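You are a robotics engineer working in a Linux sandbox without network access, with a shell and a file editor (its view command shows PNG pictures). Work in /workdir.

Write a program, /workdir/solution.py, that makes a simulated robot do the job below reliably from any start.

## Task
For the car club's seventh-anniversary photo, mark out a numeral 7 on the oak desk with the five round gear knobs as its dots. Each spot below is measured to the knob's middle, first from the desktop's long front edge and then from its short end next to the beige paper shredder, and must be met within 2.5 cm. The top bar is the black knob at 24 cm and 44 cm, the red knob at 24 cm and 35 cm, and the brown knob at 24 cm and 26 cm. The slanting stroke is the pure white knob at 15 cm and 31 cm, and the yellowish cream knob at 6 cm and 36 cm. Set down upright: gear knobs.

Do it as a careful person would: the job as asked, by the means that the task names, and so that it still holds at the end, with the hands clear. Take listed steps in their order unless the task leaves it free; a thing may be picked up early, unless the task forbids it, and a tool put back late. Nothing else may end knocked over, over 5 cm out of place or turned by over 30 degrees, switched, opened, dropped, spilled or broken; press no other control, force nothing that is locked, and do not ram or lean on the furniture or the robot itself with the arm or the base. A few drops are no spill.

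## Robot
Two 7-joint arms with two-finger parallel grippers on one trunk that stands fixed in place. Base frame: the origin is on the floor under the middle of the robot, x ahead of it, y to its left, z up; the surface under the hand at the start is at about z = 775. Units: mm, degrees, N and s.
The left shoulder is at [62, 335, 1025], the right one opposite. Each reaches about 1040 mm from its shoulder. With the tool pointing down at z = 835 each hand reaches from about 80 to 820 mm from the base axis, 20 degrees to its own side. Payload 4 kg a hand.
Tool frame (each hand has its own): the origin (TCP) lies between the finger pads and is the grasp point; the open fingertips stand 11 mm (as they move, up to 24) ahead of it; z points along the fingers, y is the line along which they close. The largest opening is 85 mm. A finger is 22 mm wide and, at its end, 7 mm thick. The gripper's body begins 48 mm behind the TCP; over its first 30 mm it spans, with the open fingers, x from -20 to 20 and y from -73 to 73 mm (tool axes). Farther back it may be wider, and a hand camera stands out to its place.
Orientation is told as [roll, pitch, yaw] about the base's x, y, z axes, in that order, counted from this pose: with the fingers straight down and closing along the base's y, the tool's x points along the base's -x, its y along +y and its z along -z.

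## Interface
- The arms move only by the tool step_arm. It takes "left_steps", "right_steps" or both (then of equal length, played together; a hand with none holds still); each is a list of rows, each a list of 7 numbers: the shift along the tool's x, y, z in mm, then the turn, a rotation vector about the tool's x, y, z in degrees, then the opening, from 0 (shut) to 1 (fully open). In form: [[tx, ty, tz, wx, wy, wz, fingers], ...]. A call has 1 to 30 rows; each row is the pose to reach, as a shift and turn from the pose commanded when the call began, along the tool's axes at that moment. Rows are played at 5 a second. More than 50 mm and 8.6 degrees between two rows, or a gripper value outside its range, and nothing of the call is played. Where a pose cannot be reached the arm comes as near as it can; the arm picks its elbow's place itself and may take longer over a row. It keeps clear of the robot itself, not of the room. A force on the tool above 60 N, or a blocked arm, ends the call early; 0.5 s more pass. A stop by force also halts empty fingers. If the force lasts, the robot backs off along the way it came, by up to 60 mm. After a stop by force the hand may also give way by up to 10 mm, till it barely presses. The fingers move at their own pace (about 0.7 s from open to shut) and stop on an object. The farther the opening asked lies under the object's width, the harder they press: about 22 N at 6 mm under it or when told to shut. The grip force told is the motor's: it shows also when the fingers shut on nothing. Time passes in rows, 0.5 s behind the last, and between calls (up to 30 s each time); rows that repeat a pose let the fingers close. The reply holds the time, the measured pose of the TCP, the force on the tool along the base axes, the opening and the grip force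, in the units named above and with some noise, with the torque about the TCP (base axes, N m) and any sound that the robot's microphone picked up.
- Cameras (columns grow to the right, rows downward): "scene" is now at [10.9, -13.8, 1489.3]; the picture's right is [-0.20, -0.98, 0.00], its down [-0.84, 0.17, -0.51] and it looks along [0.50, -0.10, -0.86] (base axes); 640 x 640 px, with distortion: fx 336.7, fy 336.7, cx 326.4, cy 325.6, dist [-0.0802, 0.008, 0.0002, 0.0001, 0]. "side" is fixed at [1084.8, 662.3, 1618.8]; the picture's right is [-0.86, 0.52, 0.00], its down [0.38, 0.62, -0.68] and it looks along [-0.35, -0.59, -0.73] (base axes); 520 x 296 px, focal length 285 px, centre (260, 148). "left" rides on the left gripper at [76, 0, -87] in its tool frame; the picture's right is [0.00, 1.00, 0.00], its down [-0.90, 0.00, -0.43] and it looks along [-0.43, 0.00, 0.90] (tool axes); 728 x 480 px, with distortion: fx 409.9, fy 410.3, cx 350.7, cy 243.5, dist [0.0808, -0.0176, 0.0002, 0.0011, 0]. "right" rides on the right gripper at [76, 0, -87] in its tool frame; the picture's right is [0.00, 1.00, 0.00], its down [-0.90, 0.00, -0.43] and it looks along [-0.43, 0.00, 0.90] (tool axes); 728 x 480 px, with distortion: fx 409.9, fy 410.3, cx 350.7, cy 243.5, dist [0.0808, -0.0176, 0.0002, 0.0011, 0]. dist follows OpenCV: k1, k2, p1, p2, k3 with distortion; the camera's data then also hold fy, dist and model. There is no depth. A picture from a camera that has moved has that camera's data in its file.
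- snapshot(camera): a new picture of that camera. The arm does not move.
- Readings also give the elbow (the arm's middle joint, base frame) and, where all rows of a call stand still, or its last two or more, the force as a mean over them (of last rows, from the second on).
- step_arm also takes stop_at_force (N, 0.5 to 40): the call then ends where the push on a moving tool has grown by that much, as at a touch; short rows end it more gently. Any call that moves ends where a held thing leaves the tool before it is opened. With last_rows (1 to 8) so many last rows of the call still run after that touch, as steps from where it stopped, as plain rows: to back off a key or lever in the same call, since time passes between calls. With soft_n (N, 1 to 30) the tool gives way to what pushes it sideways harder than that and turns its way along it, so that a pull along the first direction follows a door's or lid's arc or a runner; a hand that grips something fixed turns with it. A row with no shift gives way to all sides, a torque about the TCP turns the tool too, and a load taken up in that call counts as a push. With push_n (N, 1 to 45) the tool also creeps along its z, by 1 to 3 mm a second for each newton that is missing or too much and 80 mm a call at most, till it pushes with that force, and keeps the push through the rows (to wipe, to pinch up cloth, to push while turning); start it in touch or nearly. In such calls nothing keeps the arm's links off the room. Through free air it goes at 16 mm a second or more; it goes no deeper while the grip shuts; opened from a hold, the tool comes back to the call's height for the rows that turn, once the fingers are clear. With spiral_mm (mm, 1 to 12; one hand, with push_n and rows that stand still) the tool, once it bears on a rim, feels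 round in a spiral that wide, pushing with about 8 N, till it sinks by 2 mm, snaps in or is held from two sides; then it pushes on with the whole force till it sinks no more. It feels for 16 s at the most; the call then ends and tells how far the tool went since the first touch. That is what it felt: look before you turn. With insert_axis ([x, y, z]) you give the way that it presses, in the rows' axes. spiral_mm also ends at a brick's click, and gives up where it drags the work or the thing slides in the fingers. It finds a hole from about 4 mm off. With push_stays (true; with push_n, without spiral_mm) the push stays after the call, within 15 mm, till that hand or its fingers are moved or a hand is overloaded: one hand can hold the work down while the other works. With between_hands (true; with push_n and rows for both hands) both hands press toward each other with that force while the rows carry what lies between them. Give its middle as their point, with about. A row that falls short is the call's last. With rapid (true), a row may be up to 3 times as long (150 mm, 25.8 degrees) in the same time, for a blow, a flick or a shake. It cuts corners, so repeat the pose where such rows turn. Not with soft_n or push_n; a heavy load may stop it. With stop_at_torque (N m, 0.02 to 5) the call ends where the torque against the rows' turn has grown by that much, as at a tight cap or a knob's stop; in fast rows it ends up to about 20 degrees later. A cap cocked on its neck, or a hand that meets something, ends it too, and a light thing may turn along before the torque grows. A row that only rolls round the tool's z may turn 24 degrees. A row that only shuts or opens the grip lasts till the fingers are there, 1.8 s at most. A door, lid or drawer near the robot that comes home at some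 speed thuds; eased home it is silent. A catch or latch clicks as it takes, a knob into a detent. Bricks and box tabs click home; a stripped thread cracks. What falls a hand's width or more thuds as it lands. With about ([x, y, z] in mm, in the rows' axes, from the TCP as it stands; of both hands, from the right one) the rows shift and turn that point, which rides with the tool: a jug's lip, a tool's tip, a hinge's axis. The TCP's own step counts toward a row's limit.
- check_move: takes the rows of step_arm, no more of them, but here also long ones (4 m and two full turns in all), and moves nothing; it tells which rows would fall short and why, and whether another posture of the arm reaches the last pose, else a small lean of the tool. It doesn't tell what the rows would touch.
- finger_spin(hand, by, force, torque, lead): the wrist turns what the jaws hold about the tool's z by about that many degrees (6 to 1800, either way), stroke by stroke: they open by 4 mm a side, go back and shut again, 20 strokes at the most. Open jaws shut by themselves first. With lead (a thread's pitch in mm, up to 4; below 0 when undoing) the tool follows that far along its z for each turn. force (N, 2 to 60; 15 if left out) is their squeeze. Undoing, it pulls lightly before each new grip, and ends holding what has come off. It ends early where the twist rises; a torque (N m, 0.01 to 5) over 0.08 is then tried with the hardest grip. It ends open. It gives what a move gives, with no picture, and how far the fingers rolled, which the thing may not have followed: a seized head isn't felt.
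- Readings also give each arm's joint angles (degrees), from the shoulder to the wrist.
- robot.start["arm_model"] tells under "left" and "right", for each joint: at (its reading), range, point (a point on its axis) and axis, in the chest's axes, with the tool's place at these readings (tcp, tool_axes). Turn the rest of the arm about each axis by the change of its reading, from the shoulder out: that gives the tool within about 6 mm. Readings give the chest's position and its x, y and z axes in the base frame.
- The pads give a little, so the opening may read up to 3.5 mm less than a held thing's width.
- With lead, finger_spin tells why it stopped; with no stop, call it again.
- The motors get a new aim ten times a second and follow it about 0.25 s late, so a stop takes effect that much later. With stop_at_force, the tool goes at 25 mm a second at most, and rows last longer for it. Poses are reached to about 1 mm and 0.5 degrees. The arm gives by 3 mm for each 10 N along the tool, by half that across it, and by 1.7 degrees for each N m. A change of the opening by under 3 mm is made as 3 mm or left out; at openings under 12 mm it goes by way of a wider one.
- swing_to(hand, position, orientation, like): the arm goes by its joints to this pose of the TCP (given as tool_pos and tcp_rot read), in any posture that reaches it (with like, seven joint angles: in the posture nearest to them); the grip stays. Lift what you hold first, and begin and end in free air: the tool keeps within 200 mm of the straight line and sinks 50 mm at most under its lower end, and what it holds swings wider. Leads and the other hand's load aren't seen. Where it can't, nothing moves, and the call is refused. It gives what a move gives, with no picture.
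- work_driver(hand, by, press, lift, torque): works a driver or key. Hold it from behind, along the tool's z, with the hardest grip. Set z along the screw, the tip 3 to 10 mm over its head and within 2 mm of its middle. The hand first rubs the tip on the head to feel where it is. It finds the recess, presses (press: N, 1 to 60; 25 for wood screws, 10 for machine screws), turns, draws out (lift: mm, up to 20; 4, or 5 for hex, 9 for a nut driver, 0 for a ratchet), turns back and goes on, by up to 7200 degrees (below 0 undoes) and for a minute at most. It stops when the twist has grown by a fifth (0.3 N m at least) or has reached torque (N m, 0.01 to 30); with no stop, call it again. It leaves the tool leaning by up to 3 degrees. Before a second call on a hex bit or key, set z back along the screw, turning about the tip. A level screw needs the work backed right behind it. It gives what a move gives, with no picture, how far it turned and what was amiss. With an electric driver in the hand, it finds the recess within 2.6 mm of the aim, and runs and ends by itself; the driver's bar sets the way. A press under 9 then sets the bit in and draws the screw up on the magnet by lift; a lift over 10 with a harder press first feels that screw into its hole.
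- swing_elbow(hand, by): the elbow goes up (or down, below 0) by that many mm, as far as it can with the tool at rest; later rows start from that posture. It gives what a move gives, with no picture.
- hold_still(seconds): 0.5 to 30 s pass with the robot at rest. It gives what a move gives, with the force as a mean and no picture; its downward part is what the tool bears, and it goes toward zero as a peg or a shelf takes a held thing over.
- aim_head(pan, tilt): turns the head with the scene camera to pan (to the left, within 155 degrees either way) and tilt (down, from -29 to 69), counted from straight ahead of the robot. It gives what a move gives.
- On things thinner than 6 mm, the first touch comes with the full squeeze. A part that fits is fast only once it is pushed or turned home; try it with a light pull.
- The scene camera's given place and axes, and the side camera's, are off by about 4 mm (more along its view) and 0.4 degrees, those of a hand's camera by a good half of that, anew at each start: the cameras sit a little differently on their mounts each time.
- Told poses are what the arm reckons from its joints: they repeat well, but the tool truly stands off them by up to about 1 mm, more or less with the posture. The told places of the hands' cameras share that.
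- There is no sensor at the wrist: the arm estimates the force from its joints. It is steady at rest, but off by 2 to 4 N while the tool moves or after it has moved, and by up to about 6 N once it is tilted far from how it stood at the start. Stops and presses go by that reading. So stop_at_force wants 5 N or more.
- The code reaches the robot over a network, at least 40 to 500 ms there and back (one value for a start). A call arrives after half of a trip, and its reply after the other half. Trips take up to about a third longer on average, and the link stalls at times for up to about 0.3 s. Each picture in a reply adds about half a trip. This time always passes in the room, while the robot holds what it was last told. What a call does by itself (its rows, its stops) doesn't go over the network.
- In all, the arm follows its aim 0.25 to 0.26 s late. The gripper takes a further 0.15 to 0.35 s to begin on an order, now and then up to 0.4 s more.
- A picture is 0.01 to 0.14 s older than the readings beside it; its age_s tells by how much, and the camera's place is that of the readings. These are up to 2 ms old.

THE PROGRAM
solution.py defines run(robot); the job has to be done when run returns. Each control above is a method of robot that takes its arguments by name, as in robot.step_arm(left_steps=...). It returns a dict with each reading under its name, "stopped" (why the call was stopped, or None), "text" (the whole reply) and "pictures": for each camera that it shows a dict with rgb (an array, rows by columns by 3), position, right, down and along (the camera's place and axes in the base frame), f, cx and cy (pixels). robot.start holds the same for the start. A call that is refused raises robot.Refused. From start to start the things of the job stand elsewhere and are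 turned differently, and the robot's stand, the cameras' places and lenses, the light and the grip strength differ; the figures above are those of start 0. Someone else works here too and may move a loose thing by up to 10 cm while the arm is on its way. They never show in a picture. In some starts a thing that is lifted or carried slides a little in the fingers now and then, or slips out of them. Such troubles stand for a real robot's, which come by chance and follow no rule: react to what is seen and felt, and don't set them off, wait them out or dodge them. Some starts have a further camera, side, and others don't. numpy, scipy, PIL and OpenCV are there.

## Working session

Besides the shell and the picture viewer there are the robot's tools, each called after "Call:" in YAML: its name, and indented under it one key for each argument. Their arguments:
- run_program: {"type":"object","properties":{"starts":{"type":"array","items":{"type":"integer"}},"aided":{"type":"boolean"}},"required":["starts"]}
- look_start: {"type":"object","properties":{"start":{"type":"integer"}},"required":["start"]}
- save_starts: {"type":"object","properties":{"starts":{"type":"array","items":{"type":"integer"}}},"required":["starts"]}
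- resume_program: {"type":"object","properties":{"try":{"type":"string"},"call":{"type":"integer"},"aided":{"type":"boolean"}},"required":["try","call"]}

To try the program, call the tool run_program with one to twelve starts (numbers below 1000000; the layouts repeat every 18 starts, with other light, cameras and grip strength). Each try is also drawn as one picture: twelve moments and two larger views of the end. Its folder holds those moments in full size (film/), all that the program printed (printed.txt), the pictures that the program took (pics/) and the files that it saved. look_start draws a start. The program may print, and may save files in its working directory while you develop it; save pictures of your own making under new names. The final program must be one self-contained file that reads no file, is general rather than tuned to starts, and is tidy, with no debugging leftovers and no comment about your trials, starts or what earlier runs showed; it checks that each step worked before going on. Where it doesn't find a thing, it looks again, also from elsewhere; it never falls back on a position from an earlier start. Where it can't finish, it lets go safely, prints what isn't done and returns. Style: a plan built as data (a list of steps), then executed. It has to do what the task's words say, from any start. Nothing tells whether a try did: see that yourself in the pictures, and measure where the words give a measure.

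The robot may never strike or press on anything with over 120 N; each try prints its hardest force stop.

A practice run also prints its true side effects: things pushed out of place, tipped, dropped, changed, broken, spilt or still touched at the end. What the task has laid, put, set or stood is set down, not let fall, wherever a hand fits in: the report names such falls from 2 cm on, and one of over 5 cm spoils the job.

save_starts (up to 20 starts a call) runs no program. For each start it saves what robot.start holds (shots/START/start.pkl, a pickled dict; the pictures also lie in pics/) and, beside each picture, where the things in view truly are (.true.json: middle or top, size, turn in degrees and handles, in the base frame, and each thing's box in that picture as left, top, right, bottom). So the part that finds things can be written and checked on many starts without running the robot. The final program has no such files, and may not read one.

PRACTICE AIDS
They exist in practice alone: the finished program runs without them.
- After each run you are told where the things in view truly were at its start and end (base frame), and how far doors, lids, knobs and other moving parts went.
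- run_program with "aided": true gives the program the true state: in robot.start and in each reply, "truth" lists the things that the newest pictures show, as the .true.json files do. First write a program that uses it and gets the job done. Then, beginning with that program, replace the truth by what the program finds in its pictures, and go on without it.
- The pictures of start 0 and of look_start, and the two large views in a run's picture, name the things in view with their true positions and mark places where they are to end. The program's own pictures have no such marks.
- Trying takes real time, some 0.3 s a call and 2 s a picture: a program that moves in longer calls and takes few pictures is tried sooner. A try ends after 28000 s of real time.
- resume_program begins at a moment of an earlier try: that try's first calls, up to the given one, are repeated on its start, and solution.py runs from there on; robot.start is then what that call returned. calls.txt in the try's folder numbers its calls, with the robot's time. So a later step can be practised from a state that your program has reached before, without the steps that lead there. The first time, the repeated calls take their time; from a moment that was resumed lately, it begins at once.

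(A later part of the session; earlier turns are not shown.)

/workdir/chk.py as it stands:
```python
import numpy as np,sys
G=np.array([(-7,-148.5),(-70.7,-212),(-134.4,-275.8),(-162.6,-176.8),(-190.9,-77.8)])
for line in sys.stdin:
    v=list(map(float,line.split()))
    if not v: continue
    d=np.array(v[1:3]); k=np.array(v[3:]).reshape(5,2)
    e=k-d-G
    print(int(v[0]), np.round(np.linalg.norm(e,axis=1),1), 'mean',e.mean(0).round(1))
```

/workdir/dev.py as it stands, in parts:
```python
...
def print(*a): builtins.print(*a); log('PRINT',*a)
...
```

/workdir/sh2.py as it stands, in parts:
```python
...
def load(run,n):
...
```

Call:
run_program:
  starts: [305,312,313,314,315,316,317,4018,5119,60220,71321,822422]

```text
start 305: the program ran to its end; ended at 347 s after 174 calls; force stops 0; side effects: none; picture: runs/017_start305/film.png
truly, at the start (base frame, mm): gear knob middle [777.0, 46.0, 799.0], turned 87.0 degrees; oak desk top [700.0, 78.0, 775.0], turned -135.0 degrees; gear knob middle [665.0, 128.0, 799.0], turned -45.0 degrees; gear knob middle [834.0, 156.0, 799.0], turned -45.0 degrees; gear knob middle [767.0, 195.0, 799.0], turned -41.0 degrees; gear knob middle [378.0, -201.0, 799.0], turned 95.0 degrees; label printer print key middle [625.0, -370.0, 877.0], slid to -0.0 (shut 0.0, open 3.0); CD case middle [654.0, -455.0, 1207.0], turned -135.0 degrees; CD case middle [661.0, -447.0, 1207.0], turned -135.0 degrees; CD case middle [638.0, -471.0, 1207.0], turned -135.0 degrees; CD case middle [669.0, -439.0, 1207.0], turned -135.0 degrees; CD case middle [632.0, -480.0, 1207.0], turned -135.0 degrees; CD case middle [614.0, -494.0, 1207.0], turned -135.0 degrees; CD case middle [677.0, -432.0, 1207.0], turned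 -135.0 degrees; CD case middle [649.0, -466.0, 1207.0], turned -135.0 degrees; CD case middle [625.0, -489.0, 1207.0], turned -135.0 degrees
truly, at the end (base frame, mm): gear knob middle [696.0, -73.0, 799.0], turned 77.0 degrees; oak desk top [700.0, 78.0, 775.0], turned -135.0 degrees; gear knob middle [631.0, -136.0, 799.0], turned 58.0 degrees; gear knob middle [571.0, -200.0, 799.0], turned -78.0 degrees; gear knob middle [541.0, -99.0, 799.0], turned -51.0 degrees; gear knob middle [513.0, 0.0, 799.0], turned 117.0 degrees; CD case middle [614.0, -494.0, 1207.0], turned -135.0 degrees; CD case middle [625.0, -489.0, 1207.0], turned -135.0 degrees; CD case middle [632.0, -480.0, 1207.0], turned -135.0 degrees; CD case middle [638.0, -471.0, 1207.0], turned -135.0 degrees; CD case middle [649.0, -466.0, 1207.0], turned -135.0 degrees; CD case middle [654.0, -455.0, 1207.0], turned -135.0 degrees; CD case middle [661.0, -447.0, 1207.0], turned -135.0 degrees; CD case middle [669.0, -439.0, 1207.0], turned -135.0 degrees; CD case middle [677.0, -432.0, 1207.0], turned -135.0 degrees; CD case middle [686.0, -425.0, 1207.0], turned -135.0 degrees
truly, parts that move: label printer print key slides from 0 (shut) to 3 (open) mm: -0 at the start, -0 to -0 on the way, -0 at the end; laptop lid turns from 0 (shut) to 100 (open) degrees: -0 at the start, -0 to -0 on the way, -0 at the end; keyboard enter key slides from 0 (shut) to 3 (open) mm: -0 at the start, -0 to -0 on the way, -0 at the end; keyboard pad0 key slides from 0 (shut) to 3 (open) mm: -0 at the start, -0 to -0 on the way, -0 at the end; computer power key slides from 0 (shut) to 3 (open) mm: -0 at the start, -0 to -0 on the way, -0 at the end; top desk drawer slides from 0 (shut) to 450 (open) mm: 0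 at the start, 0 to 0 on the way, 0 at the end; keyboard tray slides from 0 (shut) to 200 (open) mm: 170 at the start, 170 to 170 on the way, 170 at the end; label printer lid turns from 0 (shut) to 80 (open) degrees: -0 at the start, -0 to -0 on the way, -0 at the end
red knob: it slipped out of the fingers; looking again
red knob: it slipped out of the fingers; looking again
white knob: it slipped out of the fingers; looking again
white knob: it slipped out of the fingers; looking again
Done: all five knobs stand on their spots.

start 312: the program ran to its end; ended at 326 s after 157 calls; force stops 0; side effects: none; picture: runs/017_start312/film.png
truly, at the start (base frame, mm): gear knob middle [718.0, 15.0, 799.0], turned -33.0 degrees; oak desk top [700.0, 7.0, 775.0], turned -135.0 degrees; gear knob middle [637.0, 66.0, 799.0], turned 143.0 degrees; gear knob middle [834.0, 108.0, 799.0], turned 115.0 degrees; gear knob middle [739.0, 157.0, 799.0], turned 77.0 degrees; gear knob middle [355.0, -245.0, 799.0], turned 9.0 degrees; label printer print key middle [625.0, -440.0, 877.0], slid to -0.0 (shut 0.0, open 3.0); CD case middle [701.0, -480.0, 1207.0], turned -135.0 degrees; CD case middle [716.0, -464.0, 1207.0], turned -135.0 degrees; CD case middle [669.0, -510.0, 1207.0], turned -135.0 degrees; CD case middle [677.0, -503.0, 1207.0], turned -135.0 degrees; CD case middle [723.0, -456.0, 1207.0], turned -135.0 degrees; CD case middle [686.0, -496.0, 1207.0], turned -135.0 degrees; CD case middle [710.0, -474.0, 1207.0], turned -135.0 degrees; CD case middle [661.0, -518.0, 1207.0], turned -135.0 degrees; CD case middle [696.0, -490.0, 1207.0], turned -135.0 degrees
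truly, at the end (base frame, mm): gear knob middle [701.0, -143.0, 799.0], turned -44.0 degrees; oak desk top [700.0, 7.0, 775.0], turned -135.0 degrees; gear knob middle [635.0, -205.0, 799.0], turned -149.0 degrees; gear knob middle [572.0, -271.0, 799.0], turned 91.0 degrees; gear knob middle [542.0, -170.0, 799.0], turned 46.0 degrees; gear knob middle [514.0, -70.0, 799.0], turned 31.0 degrees; CD case middle [614.0, -564.0, 1207.0], turned -135.0 degrees; CD case middle [625.0, -559.0, 1207.0], turned -135.0 degrees; CD case middle [632.0, -550.0, 1207.0], turned -135.0 degrees; CD case middle [638.0, -541.0, 1207.0], turned -135.0 degrees; CD case middle [649.0, -537.0, 1207.0], turned -135.0 degrees; CD case middle [654.0, -526.0, 1207.0], turned -135.0 degrees; CD case middle [661.0, -518.0, 1207.0], turned -135.0 degrees; CD case middle [669.0, -510.0, 1207.0], turned -135.0 degrees; CD case middle [677.0, -503.0, 1207.0], turned -135.0 degrees; label printer print key middle [625.0, -440.0, 877.0], slid to -0.0 (shut 0.0, open 3.0)
truly, parts that move: label printer print key slides from 0 (shut) to 3 (open) mm: -0 at the start, -0 to -0 on the way, -0 at the end; laptop lid turns from 0 (shut) to 100 (open) degrees: -0 at the start, -0 to -0 on the way, -0 at the end; keyboard enter key slides from 0 (shut) to 3 (open) mm: -0 at the start, -0 to -0 on the way, -0 at the end; keyboard pad0 key slides from 0 (shut) to 3 (open) mm: -0 at the start, -0 to -0 on the way, -0 at the end; keyboard tray slides from 0 (shut) to 200 (open) mm: 170 at the start, 170 to 170 on the way, 170 at the end; top desk drawer slides from 0 (shut) to 450 (open) mm: 0 at the start, 0 to 0 on the way, 0 at the end; label printer lid turns from 0 (shut) to 80 (open) degrees: -0 at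 the start, -0 to -0 on the way, -0 at the end; keyboard pad3 key slides from 0 (shut) to 3 (open) mm: -0 at the start, -0 to -0 on the way, -0 at the end
red knob: it slipped out of the fingers; looking again
red knob: it is no longer where it was seen; looking again
brown knob: it slipped out of the fingers; looking again
Done: all five knobs stand on their spots.

start 313: the program ran to its end; ended at 338 s after 179 calls; force stops 0; side effects: none; picture: runs/017_start313/film.png
truly, at the start (base frame, mm): gear knob middle [728.0, 11.0, 799.0], turned -64.0 degrees; oak desk top [700.0, 7.0, 775.0], turned -135.0 degrees; gear knob middle [684.0, 77.0, 799.0], turned -161.0 degrees; gear knob middle [834.0, 85.0, 799.0], turned -45.0 degrees; gear knob middle [749.0, 118.0, 799.0], turned -105.0 degrees; gear knob middle [326.0, -299.0, 799.0], turned 143.0 degrees; CD case middle [669.0, -510.0, 1207.0], turned -135.0 degrees; label printer lid middle [733.0, -478.0, 893.0], turned to -0.0 degrees (shut 0.0, open 80.0); CD case middle [661.0, -518.0, 1207.0], turned -135.0 degrees; CD case middle [677.0, -503.0, 1207.0], turned -135.0 degrees; CD case middle [654.0, -526.0, 1207.0], turned -135.0 degrees; CD case middle [638.0, -541.0, 1207.0], turned -135.0 degrees; CD case middle [649.0, -537.0, 1207.0], turned -135.0 degrees; label printer middle [702.0, -447.0, 825.0], turned -135.0 degrees; CD case middle [632.0, -550.0, 1207.0], turned -135.0 degrees; CD case middle [614.0, -564.0, 1207.0], turned -135.0 degrees
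truly, at the end (base frame, mm): gear knob middle [697.0, -144.0, 799.0], turned -75.0 degrees; oak desk top [700.0, 7.0, 775.0], turned -135.0 degrees; gear knob middle [631.0, -208.0, 799.0], turned -74.0 degrees; gear knob middle [570.0, -273.0, 799.0], turned -77.0 degrees; gear knob middle [540.0, -170.0, 799.0], turned -55.0 degrees; gear knob middle [512.0, -72.0, 799.0], turned 168.0 degrees; CD case middle [614.0, -564.0, 1207.0], turned -135.0 degrees; CD case middle [625.0, -559.0, 1207.0], turned -135.0 degrees; CD case middle [632.0, -550.0, 1207.0], turned -135.0 degrees; CD case middle [638.0, -541.0, 1207.0], turned -135.0 degrees; CD case middle [649.0, -537.0, 1207.0], turned -135.0 degrees; CD case middle [654.0, -526.0, 1207.0], turned -135.0 degrees; CD case middle [661.0, -518.0, 1207.0], turned -135.0 degrees; CD case middle [669.0, -510.0, 1207.0], turned -135.0 degrees; CD case middle [677.0, -503.0, 1207.0], turned -135.0 degrees; label printer print key middle [625.0, -440.0, 877.0], slid to -0.0 (shut 0.0, open 3.0)
truly, parts that move: label printer lid turns from 0 (shut) to 80 (open) degrees: -0 at the start, -0 to -0 on the way, -0 at the end; label printer print key slides from 0 (shut) to 3 (open) mm: -0 at the start, -0 to -0 on the way, -0 at the end; laptop lid turns from 0 (shut) to 100 (open) degrees: -0 at the start, -0 to -0 on the way, -0 at the end; keyboard pad3 key slides from 0 (shut) to 3 (open) mm: -0 at the start, -0 to -0 on the way, -0 at the end; keyboard pad2 key slides from 0 (shut) to 3 (open) mm: -0 at the start, -0 to -0 on the way, -0 at the end; keyboard pad1 key slides from 0 (shut) to 3 (open) mm: -0 at the start, -0 to -0 on the way, -0 at the end; keyboard pad0 key slides from 0 (shut) to 3 (open) mm: -0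 at the start, -0 to -0 on the way, -0 at the end; top desk drawer slides from 0 (shut) to 450 (open) mm: 0 at the start, 0 to 0 on the way, 0 at the end
red knob: it slipped out of the fingers; looking again
white knob: it slipped out of the fingers; looking again
Done: all five knobs stand on their spots.

start 314: the program ran to its end; ended at 199 s after 89 calls; force stops 0; side effects: none; picture: runs/017_start314/film.png
truly, at the start (base frame, mm): gear knob middle [711.0, 87.0, 799.0], turned 25.0 degrees; oak desk top [665.0, 113.0, 775.0], turned -135.0 degrees; gear knob middle [629.0, 163.0, 799.0], turned -45.0 degrees; gear knob middle [747.0, 162.0, 799.0], turned -53.0 degrees; gear knob middle [707.0, 255.0, 799.0], turned -45.0 degrees; gear knob middle [354.0, -165.0, 799.0], turned -161.0 degrees; label printer print key middle [589.0, -334.0, 877.0], slid to -0.0 (shut 0.0, open 3.0); CD case middle [665.0, -374.0, 1207.0], turned -135.0 degrees; CD case middle [681.0, -358.0, 1207.0], turned -135.0 degrees; CD case middle [642.0, -397.0, 1207.0], turned -135.0 degrees; CD case middle [688.0, -350.0, 1207.0], turned -135.0 degrees; CD case middle [633.0, -404.0, 1207.0], turned -135.0 degrees; CD case middle [651.0, -390.0, 1207.0], turned -135.0 degrees; label printer lid middle [697.0, -372.0, 893.0], turned to -0.0 degrees (shut 0.0, open 80.0); CD case middle [675.0, -367.0, 1207.0], turned -135.0 degrees; CD case middle [660.0, -384.0, 1207.0], turned -135.0 degrees
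truly, at the end (base frame, mm): gear knob middle [662.0, -39.0, 799.0], turned 13.0 degrees; oak desk top [665.0, 113.0, 775.0], turned -135.0 degrees; gear knob middle [595.0, -101.0, 799.0], turned -67.0 degrees; gear knob middle [534.0, -167.0, 799.0], turned -85.0 degrees; gear knob middle [502.0, -64.0, 799.0], turned -80.0 degrees; gear knob middle [471.0, 36.0, 799.0], turned -136.0 degrees; CD case middle [579.0, -458.0, 1207.0], turned -135.0 degrees; CD case middle [590.0, -453.0, 1207.0], turned -135.0 degrees; CD case middle [596.0, -444.0, 1207.0], turned -135.0 degrees; CD case middle [603.0, -435.0, 1207.0], turned -135.0 degrees; CD case middle [613.0, -430.0, 1207.0], turned -135.0 degrees; CD case middle [618.0, -420.0, 1207.0], turned -135.0 degrees; CD case middle [626.0, -412.0, 1207.0], turned -135.0 degrees; CD case middle [633.0, -404.0, 1207.0], turned -135.0 degrees; CD case middle [642.0, -397.0, 1207.0], turned -135.0 degrees; CD case middle [651.0, -390.0, 1207.0], turned -135.0 degrees
truly, parts that move: label printer print key slides from 0 (shut) to 3 (open) mm: -0 at the start, -0 to -0 on the way, -0 at the end; label printer lid turns from 0 (shut) to 80 (open) degrees: -0 at the start, -0 to -0 on the way, -0 at the end; laptop lid turns from 0 (shut) to 100 (open) degrees: -0 at the start, -0 to -0 on the way, -0 at the end; keyboard pad3 key slides from 0 (shut) to 3 (open) mm: -0 at the start, -0 to -0 on the way, -0 at the end; keyboard pad2 key slides from 0 (shut) to 3 (open) mm: -0 at the start, -0 to -0 on the way, -0 at the end; keyboard pad1 key slides from 0 (shut) to 3 (open) mm: -0 at the start, -0 to -0 on the way, -0 at the end; keyboard pad0 key slides from 0 (shut) to 3 (open) mm: -0 at the start, -0 to -0 on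 the way, -0 at the end; middle desk drawer slides from 0 (shut) to 450 (open) mm: 0 at the start, 0 to 0 on the way, 0 at the end
Done: all five knobs stand on their spots.

start 315: the program ran to its end; ended at 177 s after 85 calls; force stops 0; side effects: none; picture: runs/017_start315/film.png
truly, at the start (base frame, mm): gear knob middle [784.0, 108.0, 799.0], turned -145.0 degrees; oak desk top [735.0, 113.0, 775.0], turned -135.0 degrees; gear knob middle [732.0, 157.0, 799.0], turned -6.0 degrees; gear knob middle [853.0, 178.0, 799.0], turned 164.0 degrees; gear knob middle [807.0, 234.0, 799.0], turned 28.0 degrees; gear knob middle [389.0, -172.0, 799.0], turned 13.0 degrees; label printer print key middle [660.0, -334.0, 877.0], slid to -0.0 (shut 0.0, open 3.0); CD case middle [674.0, -435.0, 1207.0], turned -135.0 degrees; CD case middle [689.0, -420.0, 1207.0], turned -135.0 degrees; CD case middle [697.0, -412.0, 1207.0], turned -135.0 degrees; CD case middle [704.0, -404.0, 1207.0], turned -135.0 degrees; CD case middle [650.0, -458.0, 1207.0], turned -135.0 degrees; CD case middle [667.0, -444.0, 1207.0], turned -135.0 degrees; CD case middle [713.0, -397.0, 1207.0], turned -135.0 degrees; CD case middle [684.0, -430.0, 1207.0], turned -135.0 degrees; CD case middle [660.0, -453.0, 1207.0], turned -135.0 degrees
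truly, at the end (base frame, mm): gear knob middle [734.0, -39.0, 799.0], turned -158.0 degrees; oak desk top [735.0, 113.0, 775.0], turned -135.0 degrees; gear knob middle [670.0, -102.0, 799.0], turned -27.0 degrees; gear knob middle [607.0, -167.0, 799.0], turned 131.0 degrees; gear knob middle [576.0, -66.0, 799.0], turned -3.0 degrees; gear knob middle [546.0, 35.0, 799.0], turned 38.0 degrees; CD case middle [650.0, -458.0, 1207.0], turned -135.0 degrees; CD case middle [660.0, -453.0, 1207.0], turned -135.0 degrees; CD case middle [667.0, -444.0, 1207.0], turned -135.0 degrees; CD case middle [674.0, -435.0, 1207.0], turned -135.0 degrees; CD case middle [684.0, -430.0, 1207.0], turned -135.0 degrees; CD case middle [689.0, -420.0, 1207.0], turned -135.0 degrees
truly, parts that move: label printer print key slides from 0 (shut) to 3 (open) mm: -0 at the start, -0 to -0 on the way, -0 at the end; laptop lid turns from 0 (shut) to 100 (open) degrees: -0 at the start, -0 to -0 on the way, -0 at the end; computer power key slides from 0 (shut) to 3 (open) mm: -0 at the start, -0 to -0 on the way, -0 at the end; keyboard tray slides from 0 (shut) to 200 (open) mm: 170 at the start, 170 to 170 on the way, 170 at the end; top desk drawer slides from 0 (shut) to 450 (open) mm: 0 at the start, 0 to 0 on the way, 0 at the end; keyboard enter key slides from 0 (shut) to 3 (open) mm: -0 at the start, -0 to -0 on the way, -0 at the end; label printer lid turns from 0 (shut) to 80 (open) degrees: -0 at the start, -0 to -0 on the way, -0 at the end; middle desk drawer slides from 0 (shut) to 450 (open) mm: 0 at the start, 0 to 0 on the way, 0 at the end
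Done: all five knobs stand on their spots.

start 316: the program ran to its end; ended at 271 s after 129 calls; force stops 0; side effects: none; picture: runs/017_start316/film.png
truly, at the start (base frame, mm): gear knob middle [771.0, 45.0, 799.0], turned -115.0 degrees; oak desk top [700.0, 78.0, 775.0], turned -135.0 degrees; gear knob middle [677.0, 99.0, 799.0], turned -138.0 degrees; gear knob middle [818.0, 142.0, 799.0], turned -28.0 degrees; gear knob middle [764.0, 218.0, 799.0], turned -99.0 degrees; gear knob middle [350.0, -211.0, 799.0], turned -136.0 degrees; label printer print key middle [625.0, -370.0, 877.0], slid to -0.0 (shut 0.0, open 3.0); CD case middle [661.0, -447.0, 1207.0], turned -135.0 degrees; CD case middle [669.0, -439.0, 1207.0], turned -135.0 degrees; CD case middle [654.0, -455.0, 1207.0], turned -135.0 degrees; CD case middle [638.0, -471.0, 1207.0], turned -135.0 degrees; CD case middle [632.0, -480.0, 1207.0], turned -135.0 degrees; CD case middle [649.0, -466.0, 1207.0], turned -135.0 degrees; CD case middle [614.0, -494.0, 1207.0], turned -135.0 degrees; label printer lid middle [733.0, -407.0, 893.0], turned to -0.0 degrees (shut 0.0, open 80.0); CD case middle [625.0, -489.0, 1207.0], turned -135.0 degrees
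truly, at the end (base frame, mm): gear knob middle [699.0, -69.0, 799.0], turned -125.0 degrees; oak desk top [700.0, 78.0, 775.0], turned -135.0 degrees; gear knob middle [632.0, -134.0, 799.0], turned 5.0 degrees; gear knob middle [570.0, -198.0, 799.0], turned -59.0 degrees; gear knob middle [542.0, -99.0, 799.0], turned -131.0 degrees; gear knob middle [512.0, 4.0, 799.0], turned -114.0 degrees; CD case middle [614.0, -494.0, 1207.0], turned -135.0 degrees; CD case middle [625.0, -489.0, 1207.0], turned -135.0 degrees; CD case middle [632.0, -480.0, 1207.0], turned -135.0 degrees; CD case middle [638.0, -471.0, 1207.0], turned -135.0 degrees; CD case middle [649.0, -466.0, 1207.0], turned -135.0 degrees; CD case middle [654.0, -455.0, 1207.0], turned -135.0 degrees; CD case middle [661.0, -447.0, 1207.0], turned -135.0 degrees; CD case middle [669.0, -439.0, 1207.0], turned -135.0 degrees; CD case middle [677.0, -432.0, 1207.0], turned -135.0 degrees; CD case middle [686.0, -425.0, 1207.0], turned -135.0 degrees
truly, parts that move: label printer print key slides from 0 (shut) to 3 (open) mm: -0 at the start, -0 to -0 on the way, -0 at the end; label printer lid turns from 0 (shut) to 80 (open) degrees: -0 at the start, -0 to -0 on the way, -0 at the end; laptop lid turns from 0 (shut) to 100 (open) degrees: -0 at the start, -0 to -0 on the way, -0 at the end; keyboard pad6 key slides from 0 (shut) to 3 (open) mm: -0 at the start, -0 to -0 on the way, -0 at the end; keyboard pad5 key slides from 0 (shut) to 3 (open) mm: -0 at the start, -0 to -0 on the way, -0 at the end; keyboard pad3 key slides from 0 (shut) to 3 (open) mm: -0 at the start, -0 to -0 on the way, -0 at the end; keyboard pad2 key slides from 0 (shut) to 3 (open) mm: -0 at the start, -0 to -0 on the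 way, -0 at the end; keyboard pad4 key slides from 0 (shut) to 3 (open) mm: -0 at the start, -0 to -0 on the way, -0 at the end
red knob: it slipped out of the fingers; looking again
Done: all five knobs stand on their spots.

start 317: the program ran to its end; ended at 267 s after 132 calls; force stops 0; side effects: none; picture: runs/017_start317/film.png
truly, at the start (base frame, mm): gear knob middle [737.0, 100.0, 799.0], turned 84.0 degrees; oak desk top [665.0, 113.0, 775.0], turned -135.0 degrees; gear knob middle [648.0, 154.0, 799.0], turned 93.0 degrees; gear knob middle [799.0, 191.0, 799.0], turned -45.0 degrees; gear knob middle [707.0, 255.0, 799.0], turned -45.0 degrees; gear knob middle [347.0, -148.0, 799.0], turned -45.0 degrees; label printer print key middle [589.0, -334.0, 877.0], slid to -0.0 (shut 0.0, open 3.0); CD case middle [633.0, -404.0, 1207.0], turned -135.0 degrees; CD case middle [626.0, -412.0, 1207.0], turned -135.0 degrees; CD case middle [618.0, -420.0, 1207.0], turned -135.0 degrees; CD case middle [642.0, -397.0, 1207.0], turned -135.0 degrees; CD case middle [603.0, -435.0, 1207.0], turned -135.0 degrees; CD case middle [651.0, -390.0, 1207.0], turned -135.0 degrees; CD case middle [665.0, -374.0, 1207.0], turned -135.0 degrees; CD case middle [613.0, -430.0, 1207.0], turned -135.0 degrees; CD case middle [596.0, -444.0, 1207.0], turned -135.0 degrees
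truly, at the end (base frame, mm): gear knob middle [662.0, -37.0, 799.0], turned 75.0 degrees; oak desk top [665.0, 113.0, 775.0], turned -135.0 degrees; gear knob middle [596.0, -99.0, 799.0], turned -50.0 degrees; gear knob middle [534.0, -165.0, 799.0], turned -81.0 degrees; gear knob middle [504.0, -64.0, 799.0], turned -79.0 degrees; gear knob middle [476.0, 34.0, 799.0], turned -22.0 degrees; CD case middle [579.0, -458.0, 1207.0], turned -135.0 degrees; CD case middle [590.0, -453.0, 1207.0], turned -135.0 degrees; CD case middle [596.0, -444.0, 1207.0], turned -135.0 degrees; CD case middle [603.0, -435.0, 1207.0], turned -135.0 degrees; CD case middle [613.0, -430.0, 1207.0], turned -135.0 degrees; CD case middle [618.0, -420.0, 1207.0], turned -135.0 degrees; CD case middle [626.0, -412.0, 1207.0], turned -135.0 degrees; CD case middle [633.0, -404.0, 1207.0], turned -135.0 degrees; CD case middle [642.0, -397.0, 1207.0], turned -135.0 degrees; CD case middle [651.0, -390.0, 1207.0], turned -135.0 degrees
truly, parts that move: label printer print key slides from 0 (shut) to 3 (open) mm: -0 at the start, -0 to -0 on the way, -0 at the end; laptop lid turns from 0 (shut) to 100 (open) degrees: -0 at the start, -0 to -0 on the way, -0 at the end; keyboard pad3 key slides from 0 (shut) to 3 (open) mm: -0 at the start, -0 to -0 on the way, -0 at the end; keyboard pad1 key slides from 0 (shut) to 3 (open) mm: -0 at the start, -0 to -0 on the way, -0 at the end; keyboard pad0 key slides from 0 (shut) to 3 (open) mm: -0 at the start, -0 to -0 on the way, -0 at the end; keyboard enter key slides from 0 (shut) to 3 (open) mm: -0 at the start, -0 to -0 on the way, -0 at the end; keyboard tray slides from 0 (shut) to 200 (open) mm: 170 at the start, 170 to 170 on the way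, 170 at the end; top desk drawer slides from 0 (shut) to 450 (open) mm: 0 at the start, 0 to 0 on the way, 0 at the end
black knob: it is no longer where it was seen; looking again
red knob: it slipped out of the fingers; looking again
Done: all five knobs stand on their spots.

start 4018: the program ran to its end; ended at 232 s after 114 calls; force stops 0; side effects: none; picture: runs/017_start4018/film.png
truly, at the start (base frame, mm): gear knob middle [795.0, 53.0, 799.0], turned 149.0 degrees; oak desk top [735.0, 43.0, 775.0], turned -135.0 degrees; gear knob middle [696.0, 113.0, 799.0], turned -99.0 degrees; gear knob middle [843.0, 108.0, 799.0], turned -74.0 degrees; gear knob middle [775.0, 205.0, 799.0], turned -154.0 degrees; gear knob middle [372.0, -237.0, 799.0], turned 75.0 degrees; CD case middle [704.0, -474.0, 1207.0], turned -135.0 degrees; CD case middle [697.0, -483.0, 1207.0], turned -135.0 degrees; CD case middle [689.0, -491.0, 1207.0], turned -135.0 degrees; CD case middle [713.0, -467.0, 1207.0], turned -135.0 degrees; CD case middle [674.0, -506.0, 1207.0], turned -135.0 degrees; CD case middle [722.0, -461.0, 1207.0], turned -135.0 degrees; CD case middle [736.0, -444.0, 1207.0], turned -135.0 degrees; label printer lid middle [768.0, -442.0, 893.0], turned to -0.0 degrees (shut 0.0, open 80.0); CD case middle [684.0, -501.0, 1207.0], turned -135.0 degrees; CD case middle [667.0, -515.0, 1207.0], turned -135.0 degrees
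truly, at the end (base frame, mm): gear knob middle [733.0, -110.0, 799.0], turned 178.0 degrees; oak desk top [735.0, 43.0, 775.0], turned -135.0 degrees; gear knob middle [666.0, -171.0, 799.0], turned -120.0 degrees; gear knob middle [603.0, -236.0, 799.0], turned -105.0 degrees; gear knob middle [574.0, -138.0, 799.0], turned 174.0 degrees; gear knob middle [545.0, -37.0, 799.0], turned 99.0 degrees; CD case middle [650.0, -529.0, 1207.0], turned -135.0 degrees; CD case middle [660.0, -524.0, 1207.0], turned -135.0 degrees; CD case middle [667.0, -515.0, 1207.0], turned -135.0 degrees; CD case middle [674.0, -506.0, 1207.0], turned -135.0 degrees; CD case middle [684.0, -501.0, 1207.0], turned -135.0 degrees; CD case middle [689.0, -491.0, 1207.0], turned -135.0 degrees; CD case middle [697.0, -483.0, 1207.0], turned -135.0 degrees; CD case middle [704.0, -474.0, 1207.0], turned -135.0 degrees
truly, parts that move: label printer lid turns from 0 (shut) to 80 (open) degrees: -0 at the start, -0 to -0 on the way, -0 at the end; label printer print key slides from 0 (shut) to 3 (open) mm: -0 at the start, -0 to -0 on the way, -0 at the end; laptop lid turns from 0 (shut) to 100 (open) degrees: -0 at the start, -0 to -0 on the way, -0 at the end; keyboard pad6 key slides from 0 (shut) to 3 (open) mm: -0 at the start, -0 to -0 on the way, -0 at the end; keyboard pad3 key slides from 0 (shut) to 3 (open) mm: -0 at the start, -0 to -0 on the way, -0 at the end; keyboard pad2 key slides from 0 (shut) to 3 (open) mm: -0 at the start, -0 to -0 on the way, -0 at the end; keyboard pad4 key slides from 0 (shut) to 3 (open) mm: -0 at the start, -0 to -0 on the way, -0 at the end; keyboard pad1 key slides from 0 (shut) to 3 (open) mm: -0 at the start, -0 to -0 on the way, -0 at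 the end
black knob: it is no longer where it was seen; looking again
Done: all five knobs stand on their spots.

start 5119: the program ran to its end; ended at 185 s after 87 calls; force stops 0; side effects: none; picture: runs/017_start5119/film.png
truly, at the start (base frame, mm): gear knob middle [728.0, 11.0, 799.0], turned -64.0 degrees; oak desk top [700.0, 7.0, 775.0], turned -135.0 degrees; gear knob middle [684.0, 77.0, 799.0], turned -161.0 degrees; gear knob middle [834.0, 85.0, 799.0], turned -45.0 degrees; gear knob middle [749.0, 118.0, 799.0], turned -105.0 degrees; gear knob middle [326.0, -299.0, 799.0], turned 143.0 degrees; label printer print key middle [625.0, -440.0, 877.0], slid to -0.0 (shut 0.0, open 3.0); label printer middle [702.0, -447.0, 825.0], turned -135.0 degrees; label printer lid middle [733.0, -478.0, 893.0], turned to -0.0 degrees (shut 0.0, open 80.0); CD case middle [716.0, -464.0, 1207.0], turned -135.0 degrees; CD case middle [723.0, -456.0, 1207.0], turned -135.0 degrees; CD case middle [701.0, -480.0, 1207.0], turned -135.0 degrees; CD case middle [739.0, -440.0, 1207.0], turned -135.0 degrees; CD case middle [732.0, -448.0, 1207.0], turned -135.0 degrees; CD case middle [710.0, -474.0, 1207.0], turned -135.0 degrees; CD case middle [677.0, -503.0, 1207.0], turned -135.0 degrees
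truly, at the end (base frame, mm): gear knob middle [697.0, -144.0, 799.0], turned -75.0 degrees; oak desk top [700.0, 7.0, 775.0], turned -135.0 degrees; gear knob middle [633.0, -206.0, 799.0], turned 178.0 degrees; gear knob middle [570.0, -272.0, 799.0], turned -77.0 degrees; gear knob middle [541.0, -171.0, 799.0], turned -134.0 degrees; gear knob middle [512.0, -71.0, 799.0], turned 168.0 degrees; CD case middle [614.0, -564.0, 1207.0], turned -135.0 degrees; CD case middle [625.0, -559.0, 1207.0], turned -135.0 degrees; CD case middle [632.0, -550.0, 1207.0], turned -135.0 degrees; CD case middle [638.0, -541.0, 1207.0], turned -135.0 degrees; CD case middle [649.0, -537.0, 1207.0], turned -135.0 degrees; CD case middle [654.0, -526.0, 1207.0], turned -135.0 degrees; CD case middle [661.0, -518.0, 1207.0], turned -135.0 degrees; CD case middle [669.0, -510.0, 1207.0], turned -135.0 degrees; CD case middle [677.0, -503.0, 1207.0], turned -135.0 degrees; label printer print key middle [625.0, -440.0, 877.0], slid to -0.0 (shut 0.0, open 3.0)
truly, parts that move: label printer print key slides from 0 (shut) to 3 (open) mm: -0 at the start, -0 to -0 on the way, -0 at the end; label printer lid turns from 0 (shut) to 80 (open) degrees: -0 at the start, -0 to -0 on the way, -0 at the end; laptop lid turns from 0 (shut) to 100 (open) degrees: -0 at the start, -0 to -0 on the way, -0 at the end; keyboard pad5 key slides from 0 (shut) to 3 (open) mm: -0 at the start, -0 to -0 on the way, -0 at the end; keyboard pad3 key slides from 0 (shut) to 3 (open) mm: -0 at the start, -0 to -0 on the way, -0 at the end; computer power key slides from 0 (shut) to 3 (open) mm: -0 at the start, -0 to -0 on the way, -0 at the end; keyboard pad1 key slides from 0 (shut) to 3 (open) mm: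 -0 at the start, -0 to -0 on the way, -0 at the end; keyboard pad0 key slides from 0 (shut) to 3 (open) mm: -0 at the start, -0 to -0 on the way, -0 at the end
Done: all five knobs stand on their spots.

start 60220: the program ran to its end; ended at 231 s after 105 calls; force stops 0; side effects: none; picture: runs/017_start60220/film.png
truly, at the start (base frame, mm): gear knob middle [771.0, 45.0, 799.0], turned -115.0 degrees; oak desk top [700.0, 78.0, 775.0], turned -135.0 degrees; gear knob middle [677.0, 99.0, 799.0], turned -138.0 degrees; gear knob middle [818.0, 142.0, 799.0], turned -28.0 degrees; gear knob middle [764.0, 218.0, 799.0], turned -99.0 degrees; gear knob middle [350.0, -211.0, 799.0], turned -136.0 degrees; label printer print key middle [625.0, -370.0, 877.0], slid to -0.0 (shut 0.0, open 3.0); CD case middle [669.0, -439.0, 1207.0], turned -135.0 degrees; CD case middle [661.0, -447.0, 1207.0], turned -135.0 degrees; CD case middle [654.0, -455.0, 1207.0], turned -135.0 degrees; CD case middle [677.0, -432.0, 1207.0], turned -135.0 degrees; CD case middle [638.0, -471.0, 1207.0], turned -135.0 degrees; CD case middle [686.0, -425.0, 1207.0], turned -135.0 degrees; CD case middle [701.0, -409.0, 1207.0], turned -135.0 degrees; CD case middle [649.0, -466.0, 1207.0], turned -135.0 degrees; CD case middle [632.0, -480.0, 1207.0], turned -135.0 degrees
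truly, at the end (base frame, mm): gear knob middle [702.0, -74.0, 799.0], turned -128.0 degrees; oak desk top [700.0, 78.0, 775.0], turned -135.0 degrees; gear knob middle [635.0, -133.0, 799.0], turned -171.0 degrees; gear knob middle [573.0, -200.0, 799.0], turned -59.0 degrees; gear knob middle [545.0, -98.0, 799.0], turned -128.0 degrees; gear knob middle [515.0, 1.0, 799.0], turned -110.0 degrees; CD case middle [614.0, -494.0, 1207.0], turned -135.0 degrees; CD case middle [625.0, -489.0, 1207.0], turned -135.0 degrees; CD case middle [632.0, -480.0, 1207.0], turned -135.0 degrees; CD case middle [638.0, -471.0, 1207.0], turned -135.0 degrees; CD case middle [649.0, -466.0, 1207.0], turned -135.0 degrees; CD case middle [654.0, -455.0, 1207.0], turned -135.0 degrees; CD case middle [661.0, -447.0, 1207.0], turned -135.0 degrees; CD case middle [669.0, -439.0, 1207.0], turned -135.0 degrees; CD case middle [677.0, -432.0, 1207.0], turned -135.0 degrees; CD case middle [686.0, -425.0, 1207.0], turned -135.0 degrees
truly, parts that move: label printer print key slides from 0 (shut) to 3 (open) mm: -0 at the start, -0 to -0 on the way, -0 at the end; laptop lid turns from 0 (shut) to 100 (open) degrees: -0 at the start, -0 to -0 on the way, -0 at the end; keyboard pad3 key slides from 0 (shut) to 3 (open) mm: -0 at the start, -0 to -0 on the way, -0 at the end; keyboard pad2 key slides from 0 (shut) to 3 (open) mm: -0 at the start, -0 to -0 on the way, -0 at the end; keyboard pad1 key slides from 0 (shut) to 3 (open) mm: -0 at the start, -0 to -0 on the way, -0 at the end; top desk drawer slides from 0 (shut) to 450 (open) mm: 0 at the start, 0 to 0 on the way, 0 at the end; label printer lid turns from 0 (shut) to 80 (open) degrees: -0 at the start, -0 to -0 on the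 way, -0 at the end; keyboard pad0 key slides from 0 (shut) to 3 (open) mm: -0 at the start, -0 to -0 on the way, -0 at the end
red knob: stopped in row 13 (left hand): the held thing left the tool; the commanded pose is now the measured one; looking again
Done: all five knobs stand on their spots.

start 71321: the program ran to its end; ended at 244 s after 129 calls; force stops 0; side effects: none; picture: runs/017_start71321/film.png
truly, at the start (base frame, mm): gear knob middle [704.0, 38.0, 799.0], turned 166.0 degrees; oak desk top [665.0, 43.0, 775.0], turned -135.0 degrees; gear knob middle [615.0, 82.0, 799.0], turned -76.0 degrees; gear knob middle [791.0, 105.0, 799.0], turned -96.0 degrees; gear knob middle [707.0, 184.0, 799.0], turned -45.0 degrees; gear knob middle [347.0, -236.0, 799.0], turned 118.0 degrees; label printer print key middle [589.0, -405.0, 877.0], slid to -0.0 (shut 0.0, open 3.0); CD case middle [633.0, -474.0, 1207.0], turned -135.0 degrees; CD case middle [626.0, -483.0, 1207.0], turned -135.0 degrees; CD case middle [618.0, -491.0, 1207.0], turned -135.0 degrees; CD case middle [603.0, -506.0, 1207.0], turned -135.0 degrees; CD case middle [614.0, -501.0, 1207.0], turned -135.0 degrees; CD case middle [596.0, -515.0, 1207.0], turned -135.0 degrees; CD case middle [579.0, -529.0, 1207.0], turned -135.0 degrees; CD case middle [590.0, -524.0, 1207.0], turned -135.0 degrees; CD case middle [711.0, -397.0, 1207.0], turned -135.0 degrees
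truly, at the end (base frame, mm): gear knob middle [664.0, -108.0, 799.0], turned 153.0 degrees; oak desk top [665.0, 43.0, 775.0], turned -135.0 degrees; gear knob middle [596.0, -172.0, 799.0], turned -111.0 degrees; gear knob middle [533.0, -238.0, 799.0], turned -130.0 degrees; gear knob middle [502.0, -136.0, 799.0], turned -70.0 degrees; gear knob middle [475.0, -36.0, 799.0], turned 141.0 degrees; CD case middle [579.0, -529.0, 1207.0], turned -135.0 degrees; CD case middle [590.0, -524.0, 1207.0], turned -135.0 degrees; CD case middle [596.0, -515.0, 1207.0], turned -135.0 degrees; CD case middle [603.0, -506.0, 1207.0], turned -135.0 degrees; CD case middle [614.0, -501.0, 1207.0], turned -135.0 degrees; CD case middle [618.0, -491.0, 1207.0], turned -135.0 degrees; CD case middle [626.0, -483.0, 1207.0], turned -135.0 degrees; CD case middle [633.0, -474.0, 1207.0], turned -135.0 degrees; CD case middle [642.0, -468.0, 1207.0], turned -135.0 degrees; CD case middle [651.0, -461.0, 1207.0], turned -135.0 degrees
truly, parts that move: label printer print key slides from 0 (shut) to 3 (open) mm: -0 at the start, -0 to -0 on the way, -0 at the end; laptop lid turns from 0 (shut) to 100 (open) degrees: -0 at the start, -0 to -0 on the way, -0 at the end; keyboard pad0 key slides from 0 (shut) to 3 (open) mm: -0 at the start, -0 to -0 on the way, -0 at the end; top desk drawer slides from 0 (shut) to 450 (open) mm: 0 at the start, 0 to 0 on the way, 0 at the end; label printer lid turns from 0 (shut) to 80 (open) degrees: -0 at the start, -0 to -0 on the way, -0 at the end; keyboard enter key slides from 0 (shut) to 3 (open) mm: -0 at the start, -0 to -0 on the way, -0 at the end; keyboard tray slides from 0 (shut) to 200 (open) mm: 170 at the start, 170 to 170 on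 the way, 170 at the end; computer power key slides from 0 (shut) to 3 (open) mm: -0 at the start, -0 to -0 on the way, -0 at the end
red knob: stopped in row 6 (left hand): the held thing left the tool; the commanded pose is now the measured one; looking again
red knob: it is no longer where it was seen; looking again
white knob: it slipped out of the fingers; looking again
Done: all five knobs stand on their spots.

start 822422: the program ran to its end; ended at 245 s after 128 calls; force stops 0; side effects: none; picture: runs/017_start822422/film.png
truly, at the start (base frame, mm): gear knob middle [728.0, 92.0, 799.0], turned -45.0 degrees; oak desk top [665.0, 113.0, 775.0], turned -135.0 degrees; gear knob middle [676.0, 178.0, 799.0], turned 150.0 degrees; gear knob middle [768.0, 161.0, 799.0], turned 97.0 degrees; gear knob middle [717.0, 236.0, 799.0], turned 107.0 degrees; gear knob middle [375.0, -168.0, 799.0], turned 36.0 degrees; label printer print key middle [589.0, -334.0, 877.0], slid to -0.0 (shut 0.0, open 3.0); CD case middle [680.0, -358.0, 1207.0], turned -135.0 degrees; CD case middle [688.0, -350.0, 1207.0], turned -135.0 degrees; CD case middle [665.0, -374.0, 1207.0], turned -135.0 degrees; CD case middle [703.0, -334.0, 1207.0], turned -135.0 degrees; CD case middle [696.0, -343.0, 1207.0], turned -135.0 degrees; CD case middle [711.0, -326.0, 1207.0], turned -135.0 degrees; CD case middle [675.0, -368.0, 1207.0], turned -135.0 degrees; CD case middle [642.0, -397.0, 1207.0], turned -135.0 degrees; CD case middle [651.0, -390.0, 1207.0], turned -135.0 degrees
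truly, at the end (base frame, mm): gear knob middle [664.0, -34.0, 799.0], turned -58.0 degrees; oak desk top [665.0, 113.0, 775.0], turned -135.0 degrees; gear knob middle [596.0, -100.0, 799.0], turned 126.0 degrees; gear knob middle [534.0, -166.0, 799.0], turned 64.0 degrees; gear knob middle [503.0, -63.0, 799.0], turned 155.0 degrees; gear knob middle [476.0, 36.0, 799.0], turned 58.0 degrees; CD case middle [579.0, -459.0, 1207.0], turned -135.0 degrees; CD case middle [589.0, -453.0, 1207.0], turned -135.0 degrees; CD case middle [596.0, -445.0, 1207.0], turned -135.0 degrees; CD case middle [603.0, -436.0, 1207.0], turned -135.0 degrees; CD case middle [613.0, -431.0, 1207.0], turned -135.0 degrees; CD case middle [618.0, -420.0, 1207.0], turned -135.0 degrees; CD case middle [626.0, -412.0, 1207.0], turned -135.0 degrees; CD case middle [633.0, -404.0, 1207.0], turned -135.0 degrees; CD case middle [642.0, -397.0, 1207.0], turned -135.0 degrees; CD case middle [651.0, -390.0, 1207.0], turned -135.0 degrees
truly, parts that move: label printer print key slides from 0 (shut) to 3 (open) mm: -0 at the start, -0 to -0 on the way, -0 at the end; laptop lid turns from 0 (shut) to 100 (open) degrees: -0 at the start, -0 to -0 on the way, -0 at the end; computer power key slides from 0 (shut) to 3 (open) mm: -0 at the start, -0 to -0 on the way, -0 at the end; keyboard tray slides from 0 (shut) to 200 (open) mm: 170 at the start, 170 to 170 on the way, 170 at the end; label printer lid turns from 0 (shut) to 80 (open) degrees: -0 at the start, -0 to -0 on the way, -0 at the end; keyboard enter key slides from 0 (shut) to 3 (open) mm: -0 at the start, -0 to -0 on the way, -0 at the end; middle desk drawer slides from 0 (shut) to 450 (open) mm: 0 at the start, 0 to 0 on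 the way, 0 at the end; keyboard pad0 key slides from 0 (shut) to 3 (open) mm: -0 at the start, -0 to -0 on the way, -0 at the end
white knob: it slipped out of the fingers; looking again
Done: all five knobs stand on their spots.
```

```bash
cd /workdir && python chk.py <<'EOF'
305 700 78 696 -73 631 -136 571 -200 541 -99 513 0
312 700 7 701 -143 635 -205 572 -271 542 -170 514 -70
313 700 7 697 -144 631 -208 570 -273 540 -170 512 -72
314 665 113 662 -39 595 -101 534 -167 502 -64 471 36
315 735 113 734 -39 670 -102 607 -167 576 -66 546 35
316 700 78 699 -69 632 -134 570 -198 542 -99 512 4
317 665 113 662 -37 596 -99 534 -165 504 -64 476 34
4018 735 43 733 -110 666 -171 603 -236 574 -138 545 -37
5119 700 7 697 -144 633 -206 570 -272 541 -171 512 -71
60220 700 78 702 -74 635 -133 573 -200 545 -98 515 1
71321 665 43 664 -108 596 -172 533 -238 502 -136 475 -36
822422 665 113 664 -34 596 -100 534 -166 503 -63 476 36
EOF
python - <<'EOF'
import pickle,numpy as np
S=sum((pickle.load(open(f'sight_{k}.pkl','rb')) for k in 'uas'),[])
for s in S:
    if s['kind']=='brown' and s['score']>.56 and s['own'][1]-s['wood'][1]>-.03: print(s['r'],s.get('n',s.get('cam')),s['pos'].round(),round(s['score'],2),(s['own']-s['wood']).round(3))
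EOF
grep -c -E "slipped|left the tool" runs/017_*/printed.txt | sed 's/runs.017_start//;s/.printed.txt//' | tr '\n' ' '; echo; sed -n 32,52p runs/017_start60220/calls.txt | tr '\n' ';'; echo; ls runs/017_start60220/pics/*left.png | xargs -n1 basename | cut -c1-3 | tr '\n' ' '; echo;  ls runs/017_start313/pics/*left.png | xargs -n1 basename | cut -c1-3 | tr '\n' ' '
```

```text
305 [3.9 2.6 5.8 3.6 3.9] mean [ 3.5 -1.4]
312 [8.1 5.7 6.8 4.6 5. ] mean [ 5.9 -0.6]
313 [4.7 3.4 6.1 2.6 3.1] mean [ 3.1 -2.2]
314 [5.3 2.1 5.4 0.4 3.2] mean [ 0.9 -1.8]
315 [6.9 6.4 7.7 4.2 1.9] mean [ 4.7 -2.6]
316 [6.2 2.7 4.4 4.6 4.8] mean [4.1 1. ]
317 [4.3 1.7 4.  1.6 2.2] mean [ 2.5 -1. ]
4018 [6.7 2.6 4.  4.5 2.4] mean [ 2.3 -3.2]
5119 [4.7 3.8 5.4 3.8 2.9] mean [ 3.7 -1.6]
60220 [9.7 5.8 7.7 7.6 6. ] mean [ 7.1 -0.6]
71321 [6.5 3.4 5.7 2.2 1.5] mean [ 2.1 -2.8]
822422 [6.2 2.  4.7 1.  2.1] mean [ 2.7 -0.2]
016_start300 scene [434.  60.] 0.56 [0.155 0.009 0.053]
9 scene [415.  53.] 0.57 [0.159 0.006 0.051]
102 scene [415.  62.] 0.65 [0.16  0.01  0.065]
104 scene [427.  60.] 0.57 [0.158 0.012 0.075]
305:4 312:2 313:2 314:0 315:0 316:1 317:1 4018:0 5119:0 60220:1 71321:2 822422:1 
32 75.7 s step_arm;33 78.2 s step_arm;34 81.4 s step_arm;35 82.7 s hold_still;36 84.1 s hold_still;37 85.7 s step_arm;38 87.0 s hold_still;39 88.2 s step_arm;40 89.8 s step_arm;41 91.0 s hold_still;42 93.1 s step_arm;43 94.7 s step_arm;44 96.4 s step_arm;45 96.8 s snapshot;46 99.3 s step_arm;47 99.7 s snapshot;48 102.4 s step_arm;49 102.7 s snapshot;50 105.4 s step_arm;51 105.7 s snapshot;52 109.2 s step_arm;
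000 009 011 016 019 022 025 036 038 041 059 061 064 066 079 082 084 096 098 100 112 114 116 126 128 
000 009 011 016 019 021 024 034 037 039 041 044 052 055 057 059 064 077 079 082 084 097 099 101 103 113 115 118 120 122 133 136 138 145 147 149 151 161 163 165 167 176 179 181 183 192 194 196 207 209 
```

View /workdir/runs/017_start313/film.png

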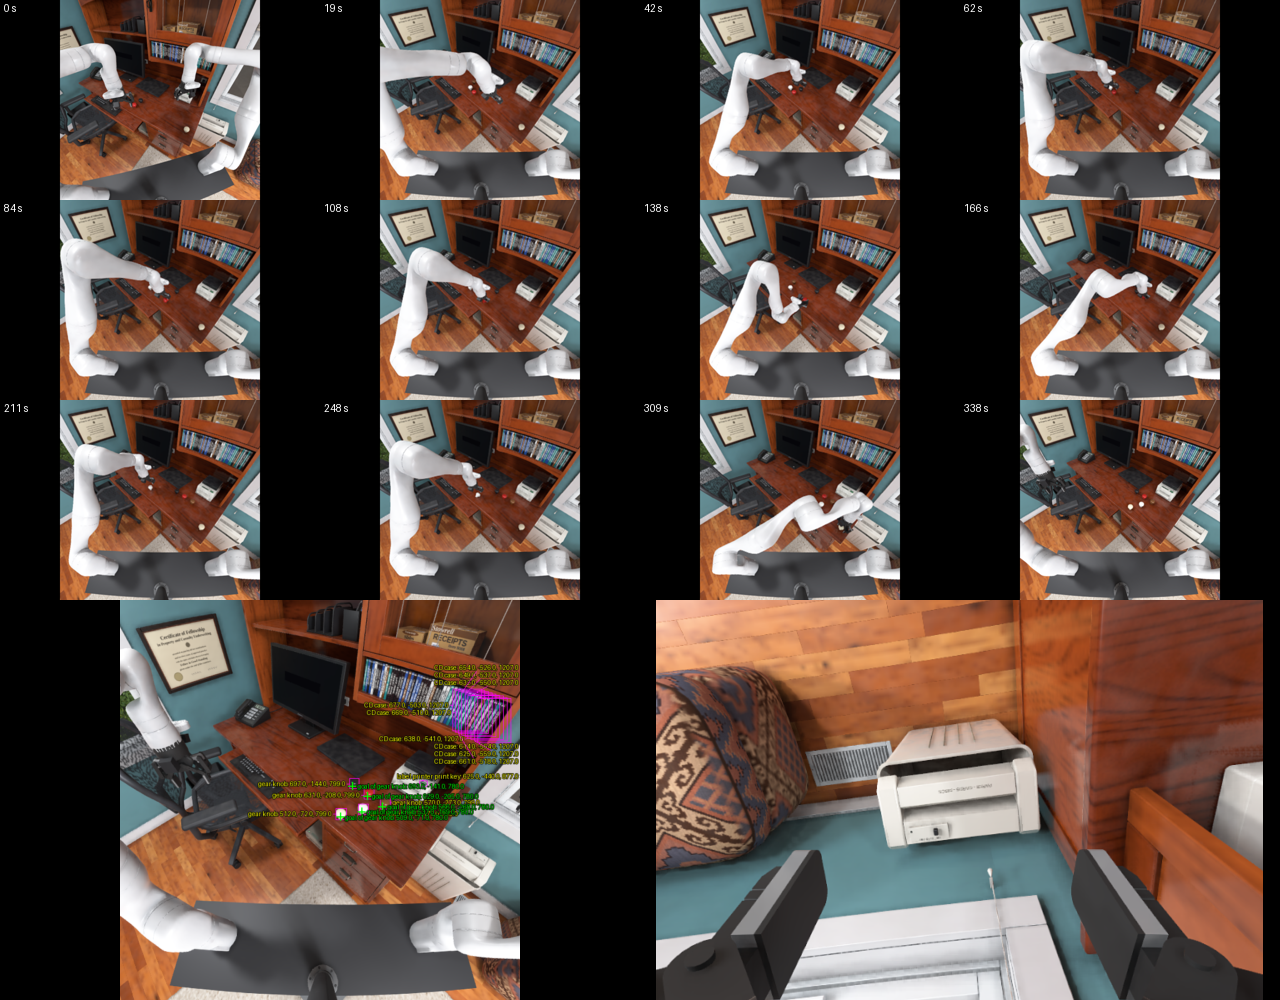

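```bash
cd /workdir && python - <<'EOF'
from PIL import Image,ImageDraw
L=[('60220',41),('60220',59),('60220',61),('60220',79),('313',52),('313',55),('313',145),('313',209)]
M=Image.new('RGB',(4*364,480))
for i,(s,n) in enumerate(L):
    im=Image.open(f'runs/017_start{s}/pics/{n:03d}_left.png').convert('RGB').resize((364,240)); ImageDraw.Draw(im).text((5,5),f'{s}:{n}',fill=(255,255,0)); M.paste(im,(i%4*364,i//4*240))
M.save('v/h.png')
EOF
cmp solution.py runs/017_start313/solution.py && echo same-as-run; grep -n -i -E "truth|pickle|open\(|start [0-9]|trial|debug|earlier run" solution.py; awk 'length>120' solution.py | wc -l
```

```text
same-as-run
0
```

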